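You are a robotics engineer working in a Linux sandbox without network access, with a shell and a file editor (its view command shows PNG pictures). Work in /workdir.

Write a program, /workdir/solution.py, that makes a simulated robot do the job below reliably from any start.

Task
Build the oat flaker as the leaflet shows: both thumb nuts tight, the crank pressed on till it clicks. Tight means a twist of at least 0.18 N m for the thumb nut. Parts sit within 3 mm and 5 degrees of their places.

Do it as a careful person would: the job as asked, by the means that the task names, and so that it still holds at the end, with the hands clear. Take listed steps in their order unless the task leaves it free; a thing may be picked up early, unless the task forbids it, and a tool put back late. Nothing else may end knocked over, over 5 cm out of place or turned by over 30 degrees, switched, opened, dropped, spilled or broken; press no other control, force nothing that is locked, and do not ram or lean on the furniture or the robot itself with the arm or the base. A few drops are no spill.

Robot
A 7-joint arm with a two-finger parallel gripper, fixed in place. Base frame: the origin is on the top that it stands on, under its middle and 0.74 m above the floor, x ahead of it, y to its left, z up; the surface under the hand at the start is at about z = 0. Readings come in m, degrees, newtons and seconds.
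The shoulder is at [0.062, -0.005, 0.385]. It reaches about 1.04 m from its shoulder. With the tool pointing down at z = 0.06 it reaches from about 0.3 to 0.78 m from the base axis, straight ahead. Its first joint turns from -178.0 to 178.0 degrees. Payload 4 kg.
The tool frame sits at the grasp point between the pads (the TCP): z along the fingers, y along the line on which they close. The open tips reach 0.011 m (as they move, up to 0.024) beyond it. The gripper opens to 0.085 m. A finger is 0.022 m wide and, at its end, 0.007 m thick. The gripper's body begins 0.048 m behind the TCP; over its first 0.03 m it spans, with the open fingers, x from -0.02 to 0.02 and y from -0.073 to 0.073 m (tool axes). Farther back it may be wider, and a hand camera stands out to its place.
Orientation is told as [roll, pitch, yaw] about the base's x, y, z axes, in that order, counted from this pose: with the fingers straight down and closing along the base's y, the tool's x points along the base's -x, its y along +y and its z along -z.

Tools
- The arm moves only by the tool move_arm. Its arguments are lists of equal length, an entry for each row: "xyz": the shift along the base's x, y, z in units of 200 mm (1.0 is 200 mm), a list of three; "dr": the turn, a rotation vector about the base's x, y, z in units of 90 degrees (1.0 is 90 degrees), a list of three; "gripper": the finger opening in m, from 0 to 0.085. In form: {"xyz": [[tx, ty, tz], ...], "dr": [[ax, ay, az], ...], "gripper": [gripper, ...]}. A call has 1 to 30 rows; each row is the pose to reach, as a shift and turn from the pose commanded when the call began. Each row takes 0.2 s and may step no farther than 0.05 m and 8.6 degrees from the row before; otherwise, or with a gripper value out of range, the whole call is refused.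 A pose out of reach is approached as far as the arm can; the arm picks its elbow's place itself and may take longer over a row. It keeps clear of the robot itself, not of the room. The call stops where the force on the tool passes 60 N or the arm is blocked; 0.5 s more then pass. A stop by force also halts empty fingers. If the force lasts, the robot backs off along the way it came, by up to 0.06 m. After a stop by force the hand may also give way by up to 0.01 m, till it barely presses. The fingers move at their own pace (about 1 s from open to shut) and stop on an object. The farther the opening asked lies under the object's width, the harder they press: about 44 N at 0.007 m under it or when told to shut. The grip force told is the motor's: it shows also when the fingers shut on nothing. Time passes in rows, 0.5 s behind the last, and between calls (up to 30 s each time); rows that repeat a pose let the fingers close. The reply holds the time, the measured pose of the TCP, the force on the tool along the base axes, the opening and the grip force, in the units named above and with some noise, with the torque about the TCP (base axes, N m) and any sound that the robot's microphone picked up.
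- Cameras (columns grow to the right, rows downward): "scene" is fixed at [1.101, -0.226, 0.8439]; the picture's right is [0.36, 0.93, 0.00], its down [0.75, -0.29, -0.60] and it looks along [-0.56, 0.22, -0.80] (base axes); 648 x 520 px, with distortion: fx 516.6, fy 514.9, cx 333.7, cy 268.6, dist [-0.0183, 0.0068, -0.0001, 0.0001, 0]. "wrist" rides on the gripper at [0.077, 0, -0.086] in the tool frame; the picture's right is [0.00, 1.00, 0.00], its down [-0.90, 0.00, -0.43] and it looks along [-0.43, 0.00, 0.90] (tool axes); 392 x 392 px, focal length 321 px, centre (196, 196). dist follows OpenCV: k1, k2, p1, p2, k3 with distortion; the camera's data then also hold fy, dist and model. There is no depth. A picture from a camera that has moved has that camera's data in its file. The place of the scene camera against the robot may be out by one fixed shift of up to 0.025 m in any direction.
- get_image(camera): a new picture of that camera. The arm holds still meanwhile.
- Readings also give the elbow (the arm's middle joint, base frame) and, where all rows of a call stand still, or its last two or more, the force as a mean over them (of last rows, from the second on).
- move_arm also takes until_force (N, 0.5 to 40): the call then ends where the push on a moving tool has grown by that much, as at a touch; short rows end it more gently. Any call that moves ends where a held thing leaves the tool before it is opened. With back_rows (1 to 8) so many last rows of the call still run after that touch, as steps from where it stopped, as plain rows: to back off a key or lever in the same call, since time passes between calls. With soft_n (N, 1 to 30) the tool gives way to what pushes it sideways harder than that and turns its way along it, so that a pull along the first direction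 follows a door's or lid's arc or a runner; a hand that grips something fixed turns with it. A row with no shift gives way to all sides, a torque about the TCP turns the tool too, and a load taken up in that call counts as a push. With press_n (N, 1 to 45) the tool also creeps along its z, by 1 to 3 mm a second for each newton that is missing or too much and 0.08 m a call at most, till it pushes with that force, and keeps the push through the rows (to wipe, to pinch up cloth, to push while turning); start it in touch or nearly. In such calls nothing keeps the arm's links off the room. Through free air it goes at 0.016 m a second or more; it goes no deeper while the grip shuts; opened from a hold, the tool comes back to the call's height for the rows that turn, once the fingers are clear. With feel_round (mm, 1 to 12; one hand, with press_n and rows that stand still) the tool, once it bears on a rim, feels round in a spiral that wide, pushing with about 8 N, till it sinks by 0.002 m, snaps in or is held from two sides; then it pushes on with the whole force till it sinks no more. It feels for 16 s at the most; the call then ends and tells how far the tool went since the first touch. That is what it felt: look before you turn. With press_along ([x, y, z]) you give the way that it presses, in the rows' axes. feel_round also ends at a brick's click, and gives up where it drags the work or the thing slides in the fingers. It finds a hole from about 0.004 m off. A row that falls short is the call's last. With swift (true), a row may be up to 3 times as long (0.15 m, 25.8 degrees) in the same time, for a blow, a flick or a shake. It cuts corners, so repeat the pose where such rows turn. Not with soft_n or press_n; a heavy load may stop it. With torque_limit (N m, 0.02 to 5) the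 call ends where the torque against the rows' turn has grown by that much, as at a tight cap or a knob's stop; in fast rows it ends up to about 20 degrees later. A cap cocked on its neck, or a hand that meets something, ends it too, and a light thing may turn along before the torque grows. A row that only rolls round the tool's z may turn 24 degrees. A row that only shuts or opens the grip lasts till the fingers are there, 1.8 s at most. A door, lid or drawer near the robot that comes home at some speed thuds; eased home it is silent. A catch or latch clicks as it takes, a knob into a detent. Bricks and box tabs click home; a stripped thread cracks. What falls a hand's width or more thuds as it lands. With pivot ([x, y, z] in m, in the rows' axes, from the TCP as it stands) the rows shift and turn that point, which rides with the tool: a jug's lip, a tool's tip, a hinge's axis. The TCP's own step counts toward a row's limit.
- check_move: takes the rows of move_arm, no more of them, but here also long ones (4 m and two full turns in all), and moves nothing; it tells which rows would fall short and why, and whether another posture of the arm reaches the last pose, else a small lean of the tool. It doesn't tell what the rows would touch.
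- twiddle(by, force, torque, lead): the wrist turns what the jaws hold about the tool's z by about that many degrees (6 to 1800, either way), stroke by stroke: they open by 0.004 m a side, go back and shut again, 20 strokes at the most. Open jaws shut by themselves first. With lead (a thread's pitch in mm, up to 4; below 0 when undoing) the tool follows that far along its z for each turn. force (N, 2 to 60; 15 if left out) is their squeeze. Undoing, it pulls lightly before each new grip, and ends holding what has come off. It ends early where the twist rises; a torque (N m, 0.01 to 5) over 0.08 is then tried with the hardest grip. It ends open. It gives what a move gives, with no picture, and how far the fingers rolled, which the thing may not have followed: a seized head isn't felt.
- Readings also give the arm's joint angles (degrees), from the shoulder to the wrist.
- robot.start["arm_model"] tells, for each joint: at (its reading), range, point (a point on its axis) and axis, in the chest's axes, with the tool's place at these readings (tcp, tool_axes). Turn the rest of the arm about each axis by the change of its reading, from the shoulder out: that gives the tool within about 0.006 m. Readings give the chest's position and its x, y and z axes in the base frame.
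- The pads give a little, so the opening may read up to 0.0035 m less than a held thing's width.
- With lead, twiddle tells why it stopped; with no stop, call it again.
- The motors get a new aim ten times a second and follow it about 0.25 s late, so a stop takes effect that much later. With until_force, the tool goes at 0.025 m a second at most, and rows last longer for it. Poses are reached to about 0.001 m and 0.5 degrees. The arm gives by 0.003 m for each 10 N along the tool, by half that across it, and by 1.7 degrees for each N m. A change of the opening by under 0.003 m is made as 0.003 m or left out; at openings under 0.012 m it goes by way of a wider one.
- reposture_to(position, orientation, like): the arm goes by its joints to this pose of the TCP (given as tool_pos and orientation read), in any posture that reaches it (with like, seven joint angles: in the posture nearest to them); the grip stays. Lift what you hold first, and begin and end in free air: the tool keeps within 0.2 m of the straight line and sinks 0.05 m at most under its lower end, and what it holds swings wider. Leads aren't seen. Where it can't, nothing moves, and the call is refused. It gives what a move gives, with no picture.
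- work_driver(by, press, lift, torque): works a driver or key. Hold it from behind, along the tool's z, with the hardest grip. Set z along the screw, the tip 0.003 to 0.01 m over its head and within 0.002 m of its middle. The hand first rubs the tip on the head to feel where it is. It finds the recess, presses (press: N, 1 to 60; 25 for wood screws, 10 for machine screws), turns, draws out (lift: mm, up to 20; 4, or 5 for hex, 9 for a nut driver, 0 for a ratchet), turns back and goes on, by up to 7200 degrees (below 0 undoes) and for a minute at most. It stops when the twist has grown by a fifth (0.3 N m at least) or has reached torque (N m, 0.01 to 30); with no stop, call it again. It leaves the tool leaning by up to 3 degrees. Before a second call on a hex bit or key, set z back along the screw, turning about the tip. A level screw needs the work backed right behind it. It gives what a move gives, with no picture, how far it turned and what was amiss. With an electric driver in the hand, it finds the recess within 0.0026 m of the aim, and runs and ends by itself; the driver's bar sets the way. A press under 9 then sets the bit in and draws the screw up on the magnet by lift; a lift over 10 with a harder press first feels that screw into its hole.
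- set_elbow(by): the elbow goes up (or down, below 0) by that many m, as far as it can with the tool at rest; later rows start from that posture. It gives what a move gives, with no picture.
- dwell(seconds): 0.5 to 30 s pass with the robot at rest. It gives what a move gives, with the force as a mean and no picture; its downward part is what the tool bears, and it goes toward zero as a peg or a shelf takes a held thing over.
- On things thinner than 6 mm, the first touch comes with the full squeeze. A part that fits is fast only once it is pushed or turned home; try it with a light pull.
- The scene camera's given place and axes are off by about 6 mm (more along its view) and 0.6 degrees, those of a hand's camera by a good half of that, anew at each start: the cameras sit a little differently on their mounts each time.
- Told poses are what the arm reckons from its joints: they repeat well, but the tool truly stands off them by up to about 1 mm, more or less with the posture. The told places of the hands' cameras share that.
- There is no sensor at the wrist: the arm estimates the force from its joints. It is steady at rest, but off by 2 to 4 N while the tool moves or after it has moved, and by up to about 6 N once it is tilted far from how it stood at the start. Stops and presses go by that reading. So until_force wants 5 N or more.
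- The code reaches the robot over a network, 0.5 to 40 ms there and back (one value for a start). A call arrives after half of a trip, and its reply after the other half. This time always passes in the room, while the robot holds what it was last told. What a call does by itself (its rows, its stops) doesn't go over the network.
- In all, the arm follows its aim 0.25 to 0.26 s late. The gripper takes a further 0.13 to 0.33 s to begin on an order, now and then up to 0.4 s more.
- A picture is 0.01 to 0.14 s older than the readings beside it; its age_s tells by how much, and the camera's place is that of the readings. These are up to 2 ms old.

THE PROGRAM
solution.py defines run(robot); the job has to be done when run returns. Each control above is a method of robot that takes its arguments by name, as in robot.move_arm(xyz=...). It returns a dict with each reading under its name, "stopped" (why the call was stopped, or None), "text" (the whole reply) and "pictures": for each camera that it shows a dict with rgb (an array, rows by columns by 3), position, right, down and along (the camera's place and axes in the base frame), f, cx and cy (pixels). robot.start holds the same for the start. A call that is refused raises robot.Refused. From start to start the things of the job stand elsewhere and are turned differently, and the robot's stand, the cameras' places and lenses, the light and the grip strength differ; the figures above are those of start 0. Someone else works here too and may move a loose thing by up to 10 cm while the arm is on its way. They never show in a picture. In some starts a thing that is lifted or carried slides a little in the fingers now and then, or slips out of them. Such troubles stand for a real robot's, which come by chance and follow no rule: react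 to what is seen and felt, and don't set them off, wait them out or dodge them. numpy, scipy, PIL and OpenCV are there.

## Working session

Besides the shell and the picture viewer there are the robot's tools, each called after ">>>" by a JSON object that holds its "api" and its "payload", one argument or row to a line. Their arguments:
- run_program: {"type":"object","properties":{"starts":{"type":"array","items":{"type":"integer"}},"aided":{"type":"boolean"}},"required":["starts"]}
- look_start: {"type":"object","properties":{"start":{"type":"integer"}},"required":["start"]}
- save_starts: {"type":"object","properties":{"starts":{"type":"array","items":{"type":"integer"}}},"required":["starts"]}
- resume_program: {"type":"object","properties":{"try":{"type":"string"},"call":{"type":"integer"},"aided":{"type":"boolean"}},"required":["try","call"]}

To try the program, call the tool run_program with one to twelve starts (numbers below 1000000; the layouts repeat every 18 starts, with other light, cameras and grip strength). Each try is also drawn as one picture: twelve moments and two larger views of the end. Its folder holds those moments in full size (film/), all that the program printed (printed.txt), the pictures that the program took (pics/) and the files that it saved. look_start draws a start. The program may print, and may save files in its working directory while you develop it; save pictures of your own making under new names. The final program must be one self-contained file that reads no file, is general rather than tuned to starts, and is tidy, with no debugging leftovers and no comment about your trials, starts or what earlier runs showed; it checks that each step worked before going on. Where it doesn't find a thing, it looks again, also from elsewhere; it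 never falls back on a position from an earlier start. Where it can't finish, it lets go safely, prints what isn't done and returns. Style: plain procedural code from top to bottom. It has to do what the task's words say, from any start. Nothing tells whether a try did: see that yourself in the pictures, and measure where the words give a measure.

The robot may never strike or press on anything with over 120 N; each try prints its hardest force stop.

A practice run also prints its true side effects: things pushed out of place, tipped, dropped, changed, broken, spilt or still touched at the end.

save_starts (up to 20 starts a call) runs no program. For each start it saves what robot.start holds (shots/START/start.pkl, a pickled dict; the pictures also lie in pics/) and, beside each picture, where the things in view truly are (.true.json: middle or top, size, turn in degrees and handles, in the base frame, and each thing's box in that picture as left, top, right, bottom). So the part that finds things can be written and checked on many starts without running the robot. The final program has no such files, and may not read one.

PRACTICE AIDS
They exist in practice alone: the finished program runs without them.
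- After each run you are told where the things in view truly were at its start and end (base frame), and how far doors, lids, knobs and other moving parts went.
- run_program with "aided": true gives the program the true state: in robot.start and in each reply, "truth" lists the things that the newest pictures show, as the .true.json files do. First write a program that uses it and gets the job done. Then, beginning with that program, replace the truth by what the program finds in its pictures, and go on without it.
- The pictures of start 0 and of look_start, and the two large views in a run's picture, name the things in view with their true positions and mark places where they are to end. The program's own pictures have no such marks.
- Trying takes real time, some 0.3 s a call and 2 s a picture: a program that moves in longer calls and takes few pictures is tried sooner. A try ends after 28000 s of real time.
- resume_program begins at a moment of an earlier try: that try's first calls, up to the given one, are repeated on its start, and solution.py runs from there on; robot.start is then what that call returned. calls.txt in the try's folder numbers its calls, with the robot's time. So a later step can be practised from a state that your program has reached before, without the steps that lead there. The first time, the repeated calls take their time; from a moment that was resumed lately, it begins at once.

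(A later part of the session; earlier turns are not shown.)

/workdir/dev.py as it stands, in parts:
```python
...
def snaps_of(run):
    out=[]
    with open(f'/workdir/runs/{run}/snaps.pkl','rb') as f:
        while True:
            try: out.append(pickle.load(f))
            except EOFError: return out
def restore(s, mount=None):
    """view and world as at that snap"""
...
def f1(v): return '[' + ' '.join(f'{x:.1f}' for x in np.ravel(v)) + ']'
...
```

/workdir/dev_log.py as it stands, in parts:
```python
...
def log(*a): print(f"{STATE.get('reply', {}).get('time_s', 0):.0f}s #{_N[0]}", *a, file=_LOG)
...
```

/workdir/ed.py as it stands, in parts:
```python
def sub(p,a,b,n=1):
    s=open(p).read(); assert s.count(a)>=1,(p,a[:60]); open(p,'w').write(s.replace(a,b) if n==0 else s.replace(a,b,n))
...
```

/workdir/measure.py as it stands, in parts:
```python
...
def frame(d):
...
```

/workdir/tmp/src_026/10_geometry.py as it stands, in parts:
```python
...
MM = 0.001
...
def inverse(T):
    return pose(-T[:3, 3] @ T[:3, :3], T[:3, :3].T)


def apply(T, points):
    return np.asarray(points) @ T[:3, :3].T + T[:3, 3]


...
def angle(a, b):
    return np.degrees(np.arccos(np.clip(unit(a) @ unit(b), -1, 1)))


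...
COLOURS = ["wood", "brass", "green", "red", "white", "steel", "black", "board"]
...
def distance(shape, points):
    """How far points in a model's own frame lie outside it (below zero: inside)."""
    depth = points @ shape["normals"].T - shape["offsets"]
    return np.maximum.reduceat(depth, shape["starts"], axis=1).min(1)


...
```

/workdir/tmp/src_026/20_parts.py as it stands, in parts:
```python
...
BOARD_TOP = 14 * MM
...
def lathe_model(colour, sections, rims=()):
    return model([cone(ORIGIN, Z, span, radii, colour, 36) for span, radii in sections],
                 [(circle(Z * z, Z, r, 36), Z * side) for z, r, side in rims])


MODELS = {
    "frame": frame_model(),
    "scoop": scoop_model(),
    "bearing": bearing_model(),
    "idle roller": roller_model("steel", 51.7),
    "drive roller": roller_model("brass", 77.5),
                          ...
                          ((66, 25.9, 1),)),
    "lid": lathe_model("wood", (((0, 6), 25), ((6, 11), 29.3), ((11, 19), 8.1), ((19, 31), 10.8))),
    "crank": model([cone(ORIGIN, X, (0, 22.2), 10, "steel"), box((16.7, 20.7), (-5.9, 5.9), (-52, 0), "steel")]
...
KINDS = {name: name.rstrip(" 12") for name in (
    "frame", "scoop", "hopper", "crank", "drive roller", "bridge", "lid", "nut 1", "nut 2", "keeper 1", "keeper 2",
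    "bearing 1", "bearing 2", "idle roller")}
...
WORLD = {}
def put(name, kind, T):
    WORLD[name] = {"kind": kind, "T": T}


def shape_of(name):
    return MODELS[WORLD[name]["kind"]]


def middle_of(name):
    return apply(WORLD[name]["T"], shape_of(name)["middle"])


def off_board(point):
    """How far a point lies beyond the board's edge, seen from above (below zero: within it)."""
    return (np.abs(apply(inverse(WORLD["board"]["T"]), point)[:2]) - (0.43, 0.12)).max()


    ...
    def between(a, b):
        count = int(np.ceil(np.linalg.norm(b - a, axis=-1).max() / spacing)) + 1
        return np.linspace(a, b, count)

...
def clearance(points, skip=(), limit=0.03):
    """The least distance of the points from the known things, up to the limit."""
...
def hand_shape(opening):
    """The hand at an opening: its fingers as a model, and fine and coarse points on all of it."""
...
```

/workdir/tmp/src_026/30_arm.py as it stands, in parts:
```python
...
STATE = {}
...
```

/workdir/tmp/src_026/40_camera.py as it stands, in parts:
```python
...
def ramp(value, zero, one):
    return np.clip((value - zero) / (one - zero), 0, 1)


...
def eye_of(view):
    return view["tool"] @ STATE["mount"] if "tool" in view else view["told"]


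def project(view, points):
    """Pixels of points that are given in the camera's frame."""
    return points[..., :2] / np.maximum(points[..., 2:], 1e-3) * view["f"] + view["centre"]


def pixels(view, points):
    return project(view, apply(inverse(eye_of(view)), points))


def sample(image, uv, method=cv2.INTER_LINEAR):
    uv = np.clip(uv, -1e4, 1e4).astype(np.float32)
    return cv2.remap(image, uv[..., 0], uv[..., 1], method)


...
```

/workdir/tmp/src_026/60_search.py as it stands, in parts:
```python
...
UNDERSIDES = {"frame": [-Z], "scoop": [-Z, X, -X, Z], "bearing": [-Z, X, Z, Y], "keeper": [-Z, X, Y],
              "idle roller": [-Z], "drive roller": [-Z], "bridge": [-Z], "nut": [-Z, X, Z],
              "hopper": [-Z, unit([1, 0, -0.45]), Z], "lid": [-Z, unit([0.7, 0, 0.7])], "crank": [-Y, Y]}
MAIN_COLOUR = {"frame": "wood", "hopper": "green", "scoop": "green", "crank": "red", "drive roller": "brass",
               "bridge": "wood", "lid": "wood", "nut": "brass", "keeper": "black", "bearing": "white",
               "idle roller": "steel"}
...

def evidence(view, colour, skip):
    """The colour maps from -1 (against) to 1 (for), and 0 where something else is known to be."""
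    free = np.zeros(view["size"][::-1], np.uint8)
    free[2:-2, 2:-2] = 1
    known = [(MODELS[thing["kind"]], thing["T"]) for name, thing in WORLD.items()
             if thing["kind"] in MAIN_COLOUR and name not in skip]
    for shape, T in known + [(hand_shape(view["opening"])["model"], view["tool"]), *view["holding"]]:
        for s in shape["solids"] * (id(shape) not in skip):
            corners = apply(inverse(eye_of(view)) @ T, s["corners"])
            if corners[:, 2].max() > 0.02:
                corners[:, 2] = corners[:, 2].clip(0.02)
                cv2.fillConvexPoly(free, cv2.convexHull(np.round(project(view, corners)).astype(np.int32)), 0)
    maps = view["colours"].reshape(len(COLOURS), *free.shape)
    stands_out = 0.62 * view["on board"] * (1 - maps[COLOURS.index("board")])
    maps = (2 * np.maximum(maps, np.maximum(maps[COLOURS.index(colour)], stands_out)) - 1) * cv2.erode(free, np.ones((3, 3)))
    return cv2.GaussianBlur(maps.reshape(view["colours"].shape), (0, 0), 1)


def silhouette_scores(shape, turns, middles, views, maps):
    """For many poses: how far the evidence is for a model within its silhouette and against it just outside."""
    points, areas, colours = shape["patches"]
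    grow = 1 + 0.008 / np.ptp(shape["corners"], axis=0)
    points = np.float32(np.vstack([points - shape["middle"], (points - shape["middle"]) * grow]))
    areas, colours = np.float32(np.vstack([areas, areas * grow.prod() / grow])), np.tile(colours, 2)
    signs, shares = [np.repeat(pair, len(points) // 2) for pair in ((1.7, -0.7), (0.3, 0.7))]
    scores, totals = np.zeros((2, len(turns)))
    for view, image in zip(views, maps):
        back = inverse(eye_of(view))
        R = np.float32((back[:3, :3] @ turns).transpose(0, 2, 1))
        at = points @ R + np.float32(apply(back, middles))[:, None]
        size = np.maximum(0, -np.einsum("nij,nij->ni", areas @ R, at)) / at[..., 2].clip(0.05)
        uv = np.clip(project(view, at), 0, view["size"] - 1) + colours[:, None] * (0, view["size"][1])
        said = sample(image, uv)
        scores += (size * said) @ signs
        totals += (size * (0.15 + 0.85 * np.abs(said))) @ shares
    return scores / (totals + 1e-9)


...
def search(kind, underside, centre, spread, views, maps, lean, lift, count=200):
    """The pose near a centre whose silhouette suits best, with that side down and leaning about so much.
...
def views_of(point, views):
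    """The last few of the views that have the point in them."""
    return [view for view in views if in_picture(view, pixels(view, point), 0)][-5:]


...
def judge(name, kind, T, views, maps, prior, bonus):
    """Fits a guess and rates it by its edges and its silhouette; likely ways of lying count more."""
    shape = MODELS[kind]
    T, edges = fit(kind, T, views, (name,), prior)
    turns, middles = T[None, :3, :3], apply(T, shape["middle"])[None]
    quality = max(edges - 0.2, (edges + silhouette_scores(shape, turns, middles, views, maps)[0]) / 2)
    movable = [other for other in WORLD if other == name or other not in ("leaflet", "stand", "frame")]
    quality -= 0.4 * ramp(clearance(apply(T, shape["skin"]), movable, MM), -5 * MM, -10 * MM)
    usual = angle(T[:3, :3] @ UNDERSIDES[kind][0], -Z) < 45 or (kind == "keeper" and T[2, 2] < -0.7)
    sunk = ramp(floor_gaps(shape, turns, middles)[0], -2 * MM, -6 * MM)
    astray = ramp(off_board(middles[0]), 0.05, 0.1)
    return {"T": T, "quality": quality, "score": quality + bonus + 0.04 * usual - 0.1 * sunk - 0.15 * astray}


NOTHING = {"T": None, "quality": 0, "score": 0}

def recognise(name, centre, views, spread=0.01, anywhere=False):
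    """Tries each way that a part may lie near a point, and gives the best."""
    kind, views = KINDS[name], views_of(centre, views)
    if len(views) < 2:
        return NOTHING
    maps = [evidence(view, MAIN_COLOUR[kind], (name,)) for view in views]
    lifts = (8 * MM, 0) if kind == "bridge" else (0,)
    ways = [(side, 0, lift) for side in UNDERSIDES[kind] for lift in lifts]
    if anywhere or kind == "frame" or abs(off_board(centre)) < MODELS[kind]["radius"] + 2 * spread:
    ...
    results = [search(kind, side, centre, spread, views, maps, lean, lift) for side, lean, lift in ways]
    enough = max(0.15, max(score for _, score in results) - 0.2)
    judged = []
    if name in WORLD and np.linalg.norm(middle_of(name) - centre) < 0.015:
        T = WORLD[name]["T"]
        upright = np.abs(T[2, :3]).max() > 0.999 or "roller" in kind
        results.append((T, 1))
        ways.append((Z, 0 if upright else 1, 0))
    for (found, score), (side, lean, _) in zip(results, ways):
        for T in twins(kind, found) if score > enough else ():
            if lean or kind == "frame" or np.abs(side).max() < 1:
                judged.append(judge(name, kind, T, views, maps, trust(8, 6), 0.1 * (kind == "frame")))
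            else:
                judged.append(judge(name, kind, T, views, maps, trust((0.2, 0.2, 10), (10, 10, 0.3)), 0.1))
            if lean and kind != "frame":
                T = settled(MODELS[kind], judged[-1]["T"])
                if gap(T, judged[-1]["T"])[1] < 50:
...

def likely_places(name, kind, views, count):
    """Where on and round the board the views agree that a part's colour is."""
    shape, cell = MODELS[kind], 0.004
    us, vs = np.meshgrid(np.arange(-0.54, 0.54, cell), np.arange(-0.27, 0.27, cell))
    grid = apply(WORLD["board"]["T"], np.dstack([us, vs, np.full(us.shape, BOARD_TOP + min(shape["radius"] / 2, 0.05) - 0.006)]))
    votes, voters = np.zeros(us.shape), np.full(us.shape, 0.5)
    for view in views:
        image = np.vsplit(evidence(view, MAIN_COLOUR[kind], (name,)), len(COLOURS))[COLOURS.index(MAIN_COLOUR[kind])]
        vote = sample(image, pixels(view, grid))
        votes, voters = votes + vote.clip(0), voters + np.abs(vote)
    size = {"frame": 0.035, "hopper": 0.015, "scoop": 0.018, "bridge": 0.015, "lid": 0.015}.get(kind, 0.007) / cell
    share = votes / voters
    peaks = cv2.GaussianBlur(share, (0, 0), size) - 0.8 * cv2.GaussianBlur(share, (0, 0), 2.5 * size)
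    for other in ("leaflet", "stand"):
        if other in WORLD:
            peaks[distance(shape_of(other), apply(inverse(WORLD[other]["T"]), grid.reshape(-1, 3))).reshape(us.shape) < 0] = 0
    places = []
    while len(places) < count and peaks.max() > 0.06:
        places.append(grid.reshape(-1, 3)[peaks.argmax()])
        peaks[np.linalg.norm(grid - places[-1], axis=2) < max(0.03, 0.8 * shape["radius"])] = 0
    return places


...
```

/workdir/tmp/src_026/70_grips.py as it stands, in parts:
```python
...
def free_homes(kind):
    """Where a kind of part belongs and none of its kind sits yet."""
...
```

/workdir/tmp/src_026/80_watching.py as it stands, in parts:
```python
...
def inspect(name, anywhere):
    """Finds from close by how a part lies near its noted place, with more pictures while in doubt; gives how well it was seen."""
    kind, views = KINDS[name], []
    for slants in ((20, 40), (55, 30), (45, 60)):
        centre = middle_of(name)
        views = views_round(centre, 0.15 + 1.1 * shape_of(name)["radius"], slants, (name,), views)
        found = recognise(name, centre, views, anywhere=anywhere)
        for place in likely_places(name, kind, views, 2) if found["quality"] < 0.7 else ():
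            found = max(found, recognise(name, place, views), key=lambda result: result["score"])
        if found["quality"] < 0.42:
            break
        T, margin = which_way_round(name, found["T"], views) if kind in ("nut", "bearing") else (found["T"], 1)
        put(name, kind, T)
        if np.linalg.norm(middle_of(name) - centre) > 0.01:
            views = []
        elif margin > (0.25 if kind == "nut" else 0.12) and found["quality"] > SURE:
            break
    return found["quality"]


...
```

```bash
cd /workdir && cat ed.py && sed -n 1,220p src/10_geometry.py | sed -n '/^def solid/,$p'
```

```text
def sub(p,a,b,n=1):
    s=open(p).read(); assert s.count(a)>=1,(p,a[:60]); open(p,'w').write(s.replace(a,b) if n==0 else s.replace(a,b,n))
def between(p,a,b,new):
    s=open(p).read(); i=s.index(a); j=s.index(b,i) if b else len(s); open(p,'w').write(s[:i]+new+s[j:])
def notes(t): open('NOTES.md','a').write(t+'\n')
def solid(ring_a, ring_b, colour="black"):
    """A convex solid between two rings of corners (mm): its faces and its edges."""
    a, b = np.array(ring_a) * MM, np.array(ring_b) * MM
    n = len(a)
    corners = np.vstack([a, b])
    cap = np.cross(a[1] - a[0], a[2] - a[1])
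    normals = unit(np.vstack([np.cross(np.roll(a, -1, 0) - a, b - a), cap, cap]))
    anchors = np.vstack([a, a[0], b[0]])
    normals *= np.sign(((anchors - corners.mean(0)) * normals).sum(1))[:, None]
    edges = []
    for i in range(n):
        j = (i + 1) % n
        edges += [(a[i], a[j], normals[i], normals[n]), (b[i], b[j], normals[i], normals[n + 1]),
                  (a[j], b[j], normals[i], normals[j])]
    return {"corners": corners, "normals": normals, "offsets": (normals * anchors).sum(1),
            "edges": edges, "colour": COLOURS.index(colour)}


def box(xs, ys, zs, colour="black"):
    ring = [(xs[0], ys[0]), (xs[1], ys[0]), (xs[1], ys[1]), (xs[0], ys[1])]
    return solid([(x, y, zs[0]) for x, y in ring], [(x, y, zs[1]) for x, y in ring], colour)


def circle(centre, axis, radius, sides=24):
    a = np.arange(sides)[:, None] * 2 * np.pi / sides
    u = unit(np.cross(axis, X if abs(axis[0]) < 0.9 else Y))
    return np.asarray(centre) + radius * 1.005 * (np.cos(a) * u + np.sin(a) * np.cross(axis, u))


def cone(origin, axis, span, radii, colour="black", sides=24):
    radii = np.broadcast_to(radii, 2)
    return solid(*[circle(origin + axis * s, axis, r, sides) for s, r in zip(span, radii)], colour)


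def rounded(xs, ys, z, radius):
    """The corners of a level rectangle with rounded corners."""
    centres = [(xs[1] - radius, ys[1] - radius), (xs[0] + radius, ys[1] - radius),
               (xs[0] + radius, ys[0] + radius), (xs[1] - radius, ys[0] + radius)]
    return np.array([(x, y, z) + radius * heading(90 * k + a)
                     for k, (x, y) in enumerate(centres) for a in (0, 22.5, 45, 67.5, 90)])


def distance(shape, points):
    """How far points in a model's own frame lie outside it (below zero: inside)."""
    depth = points @ shape["normals"].T - shape["offsets"]
    return np.maximum.reduceat(depth, shape["starts"], axis=1).min(1)


def model(solids, rims=(), spacing=2.0 * MM):
    """Joins solids and the rims of their holes (ring, face normal); samples all true edges."""
    corners = np.vstack([s["corners"] for s in solids])
    middle = (corners.min(0) + corners.max(0)) / 2
    shape = {"solids": solids, "corners": corners, "middle": middle,
             "radius": np.linalg.norm(corners - middle, axis=1).max(),
             "normals": np.vstack([s["normals"] for s in solids]),
             "offsets": np.concatenate([s["offsets"] for s in solids]),
             "starts": np.cumsum([0] + [len(s["normals"]) for s in solids[:-1]])}
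    edges = [e + (s["colour"],) for s in solids for e in s["edges"]]
    for ring, normal in rims:
        edges += [(a * MM, b * MM, normal, normal, 0) for a, b in zip(ring, np.roll(ring, -1, 0))]
    rows = []
    for a, b, first, second, colour in edges:
        count = max(1, round(np.linalg.norm(b - a) / spacing + 0.01))
        along = (np.arange(count)[:, None] + 0.5) / count
        rows.append(np.c_[a + along * (b - a), np.tile(np.r_[unit(b - a), first, second, colour], (count, 1))])
    point, tangent, first, second, colour = np.split(np.vstack(rows), [3, 6, 9, 12], axis=1)
    bend = (first * second).sum(1)
    rim, sharp = bend > 0.9999, bend < 0.85

    def inside(a, b):
        return distance(shape, point + 0.2 * MM * (a * first + b * second)) < 0

    beside = inside(1, -1).astype(int) + inside(-1, 1)
    seam = sharp & ((beside == 2) | ((beside == 1) & ~inside(1, 1)))
    keep = rim | ~(seam | (distance(shape, point) < -0.1 * MM))
    shape.update(point=point[keep], tangent=tangent[keep], first=first[keep], second=second[keep],
                 crease=(sharp | rim)[keep], rim=rim[keep], colour=colour[keep, 0])
    return shape


def joined(shape, other, T):
    """A model with another one fixed to it at a pose."""
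    R, normals = T[:3, :3].T, other["normals"] @ T[:3, :3].T
    added = {"normals": normals, "offsets": other["offsets"] + normals @ T[:3, 3],
             "starts": other["starts"] + len(shape["normals"])}
    added.update({key: apply(T, other[key]) for key in ("corners", "point", "skin")})
    added.update({key: other[key] @ R for key in ("tangent", "first", "second")})
    added.update({key: other[key] for key in ("crease", "rim", "colour")})
    whole = {key: np.concatenate([shape[key], added[key]]) for key in added}
    points, areas, colours = other["patches"]
    whole["patches"] = [np.concatenate(both) for both in zip(shape["patches"], (apply(T, points), areas @ R, colours))]
    whole["solids"] = shape["solids"] + [{"corners": apply(T, s["corners"])} for s in other["solids"]]
    whole["middle"] = (whole["corners"].min(0) + whole["corners"].max(0)) / 2
    whole["radius"] = np.linalg.norm(whole["corners"] - whole["middle"], axis=1).max()
    return whole


def patches(shape, count=150):
    """Equal patches of a model's outer faces: their middles, area vectors and colours."""
    rows = []
    for s in shape["solids"]:
        a, b = np.split(s["corners"], 2)
        for i in range(len(a)):
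            j = (i + 1) % len(a)
            for corners, face in (((a[i], a[j], b[i]), i), ((b[i], b[j], a[j]), i),
                                  ((a[i], a[j], a.mean(0)), -2), ((b[i], b[j], b.mean(0)), -1)):
                rows.append(np.r_[np.ravel(corners), s["normals"][face], s["colour"]])
    rows = np.array(rows)
    rows = rows[np.lexsort(np.round(rows[:, 9:12], 1).T)]
    area = np.cumsum(np.linalg.norm(np.cross(rows[:, 3:6] - rows[:, :3], rows[:, 6:9] - rows[:, :3]), axis=1)) / 2
    rows = rows[np.searchsorted(area, (np.arange(count) + 0.5) / count * area[-1])]
    u, v = ((np.arange(count)[:, None] + 0.5) * (0.7548777, 0.5698403) % 1).T[..., None]
    u, v = np.where(u + v > 1, 1 - u, u), np.where(u + v > 1, 1 - v, v)
    points = rows[:, :3] * (1 - u - v) + rows[:, 3:6] * u + rows[:, 6:9] * v
    outer = distance(shape, points + 0.3 * MM * rows[:, 9:12]) > 0
    return points[outer], rows[outer, 9:12] * area[-1] / count, rows[outer, 12].astype(int)


def blocked(shape, points, eye, swell):
    """Which of the points a model, swollen by so much, hides from the eye (all in its frame)."""
    hidden = np.zeros(len(points), bool)
    rays = unit(points - eye)
    towards = shape["middle"] - eye
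    near = np.flatnonzero(towards @ towards - (rays @ towards) ** 2 < (shape["radius"] + abs(swell)) ** 2)
    if len(near):
        slope = (eye - points[near]) @ shape["normals"].T
        slope[np.abs(slope) < 1e-12] = 1e-12
        t = (shape["offsets"] + swell - points[near] @ shape["normals"].T) / slope
        enter = np.maximum.reduceat(np.where(slope < 0, t, 0), shape["starts"], axis=1)
        leave = np.minimum.reduceat(np.where(slope > 0, t, 1), shape["starts"], axis=1)
        hidden[near] = (np.maximum(enter, 0) < np.minimum(leave, 1)).any(1)
    return hidden
```

```bash
cd /workdir && python - <<'E'
from ed import *
sub('src/20_parts.py','''"lid": lathe_model("wood", (((0, 6), 25), ((6, 11), 29.3), ((11, 19), 8.1), ((19, 31), 10.8))),''','''"lid": lathe_model("wood", (((0, 6), (23.5, 25)), ((6, 11), 29.3), ((11, 19), 8.1), ((19, 29.6), 10.8),
                                ((29.6, 31), (10.8, 9.4)))),''')
sub('src/10_geometry.py','''[{"corners": apply(T, s["corners"])} for s''','''[{"corners": apply(T, s["corners"]), "colour": s["colour"]} for s''')
P='src/60_search.py'
between(P,'def evidence(','def silhouette_scores','''def evidence(view, colour, skip, on_frame=False):
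    """The colour maps from -1 (against) to 1 (for), and 0 where something else is known to be.

    A part that lies on the frame hides it, so then only the frame's pieces of a like colour are left out."""
    free = np.full(view["size"][::-1], 2, np.uint8)
    alike = ("white", "steel") if colour in ("white", "steel") else (colour,)
    known = [(MODELS[thing["kind"]], thing["T"]) for name, thing in WORLD.items()
             if thing["kind"] in MAIN_COLOUR and name not in skip]
    for shape, T in known + [(hand_shape(view["opening"])["model"], view["tool"]), *view["holding"]]:
        for s in sorted(shape["solids"], key=lambda s: s["corners"][:, 2].max()) * (id(shape) not in skip):
            corners = apply(inverse(eye_of(view)) @ T, s["corners"])
            if corners[:, 2].max() > 0.02:
                corners[:, 2] = corners[:, 2].clip(0.02)
                backdrop = on_frame and shape is MODELS["frame"] and COLOURS[s["colour"]] not in alike
                cv2.fillConvexPoly(free, cv2.convexHull(np.round(project(view, corners)).astype(np.int32)), int(backdrop))
    maps = view["colours"].reshape(len(COLOURS), *free.shape)
    stands_out = 0.62 * view["on board"] * (1 - maps[COLOURS.index("board")]) * (free == 2)
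    free = cv2.erode(np.pad(free[2:-2, 2:-2].clip(0, 1), 2), np.ones((3, 3)))
    maps = (2 * np.maximum(maps, np.maximum(maps[COLOURS.index(colour)], stands_out)) - 1) * free
    return cv2.GaussianBlur(maps.reshape(view["colours"].shape), (0, 0), 1)


''')
sub(P,'''    quality -= 0.4 * ramp(clearance(apply(T, shape["skin"]), movable, MM), -5 * MM, -10 * MM)
''','''    plugs_in = (10 if kind == "lid" else 5) * MM
    quality -= 0.4 * ramp(-clearance(apply(T, shape["skin"]), movable, MM) - plugs_in, 0, 5 * MM)
''')
between(P,'def recognise(','    for (found, score), (side','''def over_frame(point):
    at = apply(inverse(WORLD["frame"]["T"]), point)
    return np.abs(at[:2]).max() < 0.12 and at[2] > 0.015


def recognise(name, centre, views, spread=0.01, anywhere=False):
    """Tries each way that a part may lie near a point, on the floor or else at any height, and gives the best."""
    kind, views = KINDS[name], views_of(centre, views)
    if len(views) < 2:
        return NOTHING
    on_frame = anywhere and kind != "frame" and over_frame(centre)
    maps = [evidence(view, MAIN_COLOUR[kind], (name,), on_frame) for view in views]
    lifts = (8 * MM, 0) if kind == "bridge" else (0,)
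    ways = [(side, 0, lift) for side in UNDERSIDES[kind] for lift in lifts]
    if anywhere or kind == "frame" or abs(off_board(centre)) < MODELS[kind]["radius"] + 2 * spread:
        ways += [(side, 2 if kind == "frame" else 14, None if anywhere else 0) for side in UNDERSIDES[kind]]
    if on_frame:
        ways += [(side, lean, None) for side in UNDERSIDES[kind] for lean in (5, 25)]
    results = [search(kind, side, centre, spread, views, maps, lean, lift) for side, lean, lift in ways]
    enough = max(0.15, max(score for _, score in results) - 0.2)
    judged = []
    expected = [WORLD["frame"]["T"] @ home for home in free_homes(kind)] if on_frame else []
    for T in expected + [WORLD[name]["T"]] if name in WORLD else expected:
        if np.linalg.norm(apply(T, MODELS[kind]["middle"]) - centre) < (0.03 if on_frame else 0.015):
            upright = np.abs(T[2, :3]).max() > 0.999 or "roller" in kind
            results.append((T, 1))
            ways.append((Z, 0 if upright and not on_frame else 1, 0))
''')
between(P,'def likely_places(','LEVEL =','''def likely_places(name, views, count, on_frame=False):
    """Where the views agree that a part's colour is: on and round the board, or at any height about the frame."""
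    kind, cell = KINDS[name], 0.004
    shape, colour = MODELS[kind], MAIN_COLOUR[kind]
    base, (length, breadth), heights = "board", (0.54, 0.27), [BOARD_TOP + min(shape["radius"] / 2, 0.05) - 0.006]
    if on_frame:
        base, (length, breadth) = "frame", (0.116, 0.116)
        heights = np.arange(0.02, MODELS["frame"]["corners"][:, 2].max() + 0.035, 0.012)
    grid = np.stack(np.meshgrid(np.arange(-length, length, cell), np.arange(-breadth, breadth, cell), heights), -1)
    points = apply(WORLD[base]["T"], grid.reshape(len(grid), -1, 3))
    votes, voters = np.zeros(points.shape[:2]), np.full(points.shape[:2], 0.5)
    for view in views:
        image = np.vsplit(evidence(view, colour, (name,), on_frame), len(COLOURS))[COLOURS.index(colour)]
        vote = sample(image, pixels(view, points))
        votes, voters = votes + vote.clip(0), voters + np.abs(vote)
    size = {"frame": 0.035, "hopper": 0.015, "scoop": 0.018, "bridge": 0.015, "lid": 0.015}.get(kind, 0.007) / cell
    share, points = (votes / voters).reshape(grid.shape[:3]), points.reshape(-1, 3)
    peaks = (cv2.GaussianBlur(share, (0, 0), size) - 0.8 * cv2.GaussianBlur(share, (0, 0), 2.5 * size)).ravel()
    for other in {"leaflet", "stand"} & set(WORLD):
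        peaks[distance(shape_of(other), apply(inverse(WORLD[other]["T"]), points)) < 0] = 0
    places = []
    while len(places) < count and peaks.max() > 0.06:
        places.append(points[peaks.argmax()])
        peaks[np.linalg.norm(points - places[-1], axis=1) < max(0.03, 0.8 * shape["radius"])] = 0
    return places


def find(name, views, frame_too=False):
    """Searches the views for a part; notes it if it is there."""
    places = [(place, False) for place in likely_places(name, views, 6)]
    if frame_too:
        places[1:1] = [(place, True) for place in likely_places(name, views, 3, True)]
    best = NOTHING
    for place, anywhere in places:
        best = max(best, recognise(name, place, views, anywhere=anywhere), key=lambda result: result["score"])
        if best["quality"] > 0.78:
            break
    if best["quality"] > 0.45:
        put(name, KINDS[name], best["T"])
    return best["quality"]


''')
sub('src/80_watching.py','likely_places(name, kind, views, 2)','likely_places(name, views, 2)')
E
grep -n "likely_places" *.py src/*.py | cut -c1-100
cat > t35.py <<'E'
"""parts on the frame: found from scratch?"""
exec(open('dev.py').read())
import sys
def case(run,ns,name,truth=None):
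    S=[s for s in snaps_of(run) if s['n'] in ns]
    views=[restore(s) for s in S]; t0=time.time()
    if name in STATE['seated']:
        truth=apply(WORLD['frame']['T']@STATE['seated'][name]['T'],MODELS[KINDS[name]]['middle'])
    elif truth is None: truth=middle_of(name)
    s=dict(S[-1]); s['seated']={n:p for n,p in s['seated'].items() if n!=name}; restore(s); WORLD.pop(name,None)
    pl=likely_places(name,views,3,True)
    q=find(name,views,True)
    print(run,name,len(views),'places',[round(1e3*np.linalg.norm(p-truth)) for p in pl],f'q={q:.2f}',name in WORLD and f1(1e3*(middle_of(name)-truth)),name in WORLD and f"tilt {angle(WORLD[name]['T'][:3,2],Z):.0f}",f'{time.time()-t0:.0f}s',flush=True)
if sys.argv[1]=='a':
    for ns in ((366,368,370),(372,374,376),(378,380,382),(384,386,388),(392,394,396,398)): case('026_start40',ns,'bridge',np.array([.517,.023,.121]))
    for ns in ((565,567,569),(569,571),(573,575,577,579)): case('026_start47',ns,'lid',np.array([.587,.026,.197]))
else:
    globals()['free_homes']=lambda k: []
    for run in sys.argv[2:]:
        import re
        for l in open(f'runs/{run}/log.txt'):
            m=re.search(r'#(\d+)\s+check_seat (.*?) True',l)
            if m: n=int(m.group(1)); case(run,range(n-3,n+1),m.group(2))
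E
(timeout 500 python t35.py a > tmp/o1 2>&1 & timeout 500 python t35.py b 026_start46 026_start53 > tmp/o2 2>&1; wait); cat tmp/o1 tmp/o2
```

```text
solution.py:1191:def likely_places(name, kind, views, count):
solution.py:1217:    for place in likely_places(name, kind, views, 6):
solution.py:1644:        for place in likely_places(name, kind, views, 2) if found["quality"] < 0.7 
src/60_search.py:206:def likely_places(name, views, count, on_frame=False):
src/60_search.py:235:    places = [(place, False) for place in likely_places(name, views, 6)]
src/60_search.py:237:        places[1:1] = [(place, True) for place in likely_places(name, views, 3,
src/80_watching.py:79:        for place in likely_places(name, views, 2) if found["quality"] < 0.7 e
026_start40 bridge 3 places [37, 33, 100] q=0.85 [0.5 0.1 0.3] tilt 4 1s
026_start40 bridge 3 places [33, 109, 28] q=0.79 [1.8 -0.2 0.6] tilt 4 1s
026_start40 bridge 3 places [38, 30, 191] q=0.89 [1.2 -0.5 0.5] tilt 4 1s
026_start40 bridge 3 places [38, 62, 56] q=0.81 [1.6 -0.1 0.4] tilt 4 2s
026_start40 bridge 4 places [38, 43, 34] q=0.83 [1.5 -0.3 0.4] tilt 4 1s
026_start47 lid 3 places [8, 34, 64] q=0.89 [0.9 0.2 0.8] tilt 11 2s
026_start47 lid 2 places [7, 37, 120] q=0.97 [0.8 0.2 1.1] tilt 11 1s
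026_start47 lid 4 places [7, 37, 161] q=0.92 [0.8 0.1 1.6] tilt 11 2s
026_start46 scoop 2 places [12, 47, 52] q=0.82 [-13.2 -11.8 -0.3] tilt 1 10s
026_start46 bearing 1 2 places [20, 20, 73] q=0.96 [0.6 1.0 -0.1] tilt 1 3s
026_start46 bearing 2 2 places [97, 195, 121] q=0.58 [-98.5 -48.5 7.7] tilt 84 2s
026_start46 idle roller 2 places [18, 27, 94] q=0.82 [-1.2 -1.1 1.6] tilt 30 1s
026_start46 drive roller 2 places [33, 48, 20] q=0.92 [-0.5 -0.1 -0.2] tilt 22 1s
026_start46 keeper 1 2 places [29, 136, 29] q=0.92 [-0.5 0.2 -0.9] tilt 0 1s
026_start46 keeper 2 2 places [37, 44, 117] q=0.81 [0.3 -0.1 -0.8] tilt 1 1s
026_start46 bridge 2 places [40, 33, 85] q=0.92 [-1.5 -0.8 -0.6] tilt 0 1s
026_start46 nut 1 2 places [45, 116, 8] q=0.78 [2.3 -0.3 5.3] tilt 147 4s
026_start46 nut 2 2 places [51, 10, 23] q=0.76 [-0.1 -0.2 2.8] tilt 27 4s
026_start46 hopper 2 places [15, 25, 40] q=1.06 [-1.1 -1.2 -0.9] tilt 0 1s
026_start46 lid 2 places [19, 13, 50] q=0.95 [-1.5 -1.0 -2.1] tilt 0 1s
026_start46 crank 2 places [32, 129, 37] q=0.86 [-2.4 2.8 -0.6] tilt 2 2s
026_start53 scoop 2 places [23, 37, 66] q=0.83 [1.5 -2.3 0.7] tilt 0 3s
026_start53 bearing 1 2 places [123, 135, 20] q=0.95 [1.1 0.6 -0.1] tilt 0 2s
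026_start53 bearing 2 2 places [177, 130, 96] q=0.85 [-158.9 38.5 55.2] tilt 17 2s
026_start53 idle roller 2 places [18, 26, 87] q=0.73 [-0.3 -2.3 2.4] tilt 13 1s
026_start53 drive roller 2 places [33, 37, 84] q=0.75 [1.9 -0.5 0.7] tilt 14 2s
026_start53 keeper 1 2 places [33, 25, 198] q=0.74 [0.3 2.4 6.4] tilt 43 2s
026_start53 keeper 2 2 places [21, 29, 108] q=0.74 [0.5 0.7 2.0] tilt 54 3s
026_start53 bridge 2 places [40, 36, 85] q=0.90 [-0.1 0.8 -0.2] tilt 0 1s
026_start53 nut 1 2 places [5, 27, 37] q=0.83 [-0.1 -0.6 -0.1] tilt 1 2s
026_start53 nut 2 2 places [8, 25, 121] q=0.78 [-0.2 1.6 6.0] tilt 146 2s
026_start53 hopper 2 places [15, 26, 41] q=1.08 [0.5 -0.3 -0.7] tilt 0 2s
026_start53 lid 2 places [19, 14, 50] q=0.92 [0.2 -0.8 -1.4] tilt 0 1s
026_start53 crank 2 places [32, 31, 127] q=0.59 [-2.7 1.5 1.0] tilt 12 2s
```

```bash
cd /workdir && wc -l src/*
```

```text
ed.py: sub/between/notes helpers for patching. mkgrips.py RUNS -> tmp/grips.pkl, t25.py = see_grip test
which_way_round widened (t26.py 0|1 n|b tests it; t27.py overlays)
which_way_round now edges only (met + explained): right on all on-edge cases
NOTE: 024_start12 was NOT a clean success: nut 2 fell off the stud at first twiddle (false slide -> not deep enough), then went on upside down. -> always feel to contact + feel_round for nuts
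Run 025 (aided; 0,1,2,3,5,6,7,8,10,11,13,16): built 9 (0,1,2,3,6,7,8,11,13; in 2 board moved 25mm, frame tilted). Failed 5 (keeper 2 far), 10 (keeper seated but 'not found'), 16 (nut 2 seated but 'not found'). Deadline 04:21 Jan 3
025 findings: rolled grips do NOT self-straighten (15deg: stays skewed in pads, 22deg: far finger misses keeper) -> drag far parts nearer instead
025: start 16: frame+board dragged ~20mm during nut 2 (feel_round tipped frame, twiddle off-centre) -> track frame between twiddles, locate_frame after failures, resurvey board when frame moved. start 2: late shove (loaded frame) slid the board -> shove only early. start 10: keeper fell into seat -> check seats when lost over frame
025 more: keeper accepted while still on pin tops (release 5.5+near 2.8) -> go to true seat; restore orientation after feel_round; arm lateral stiffness ~1N/mm; frame has 2mm feet (tilts when 2 feet are off board); see_frame good q>=.62, bad up to .65 -> multi-start; scoop false slide in 025_7 #41; crank grip q low in 025_2 #580,#637
implemented all 025 fixes (no rolls, drags longer, shove heights/repeat, see_frame multi-start, follow_board, work_in straighten, screw_down tracking, lost_at_seat); backup tmp/src_025
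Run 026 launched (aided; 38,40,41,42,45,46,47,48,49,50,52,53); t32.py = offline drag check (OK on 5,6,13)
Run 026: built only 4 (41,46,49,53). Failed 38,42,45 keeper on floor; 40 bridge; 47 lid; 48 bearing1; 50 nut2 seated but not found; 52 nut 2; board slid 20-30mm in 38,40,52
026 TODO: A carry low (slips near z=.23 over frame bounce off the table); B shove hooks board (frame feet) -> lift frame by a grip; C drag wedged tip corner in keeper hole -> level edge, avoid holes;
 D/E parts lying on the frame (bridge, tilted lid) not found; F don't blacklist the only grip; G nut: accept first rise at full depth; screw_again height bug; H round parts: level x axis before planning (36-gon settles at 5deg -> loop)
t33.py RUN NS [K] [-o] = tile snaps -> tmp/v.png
   220 src/10_geometry.py
   183 src/20_parts.py
   279 src/30_arm.py
   173 src/40_camera.py
   145 src/50_fit.py
   271 src/60_search.py
   316 src/70_grips.py
   198 src/80_watching.py
   186 src/85_handling.py
    92 src/86_nudging.py
   108 src/87_fastening.py
    77 src/90_main.py
  2248 total
```

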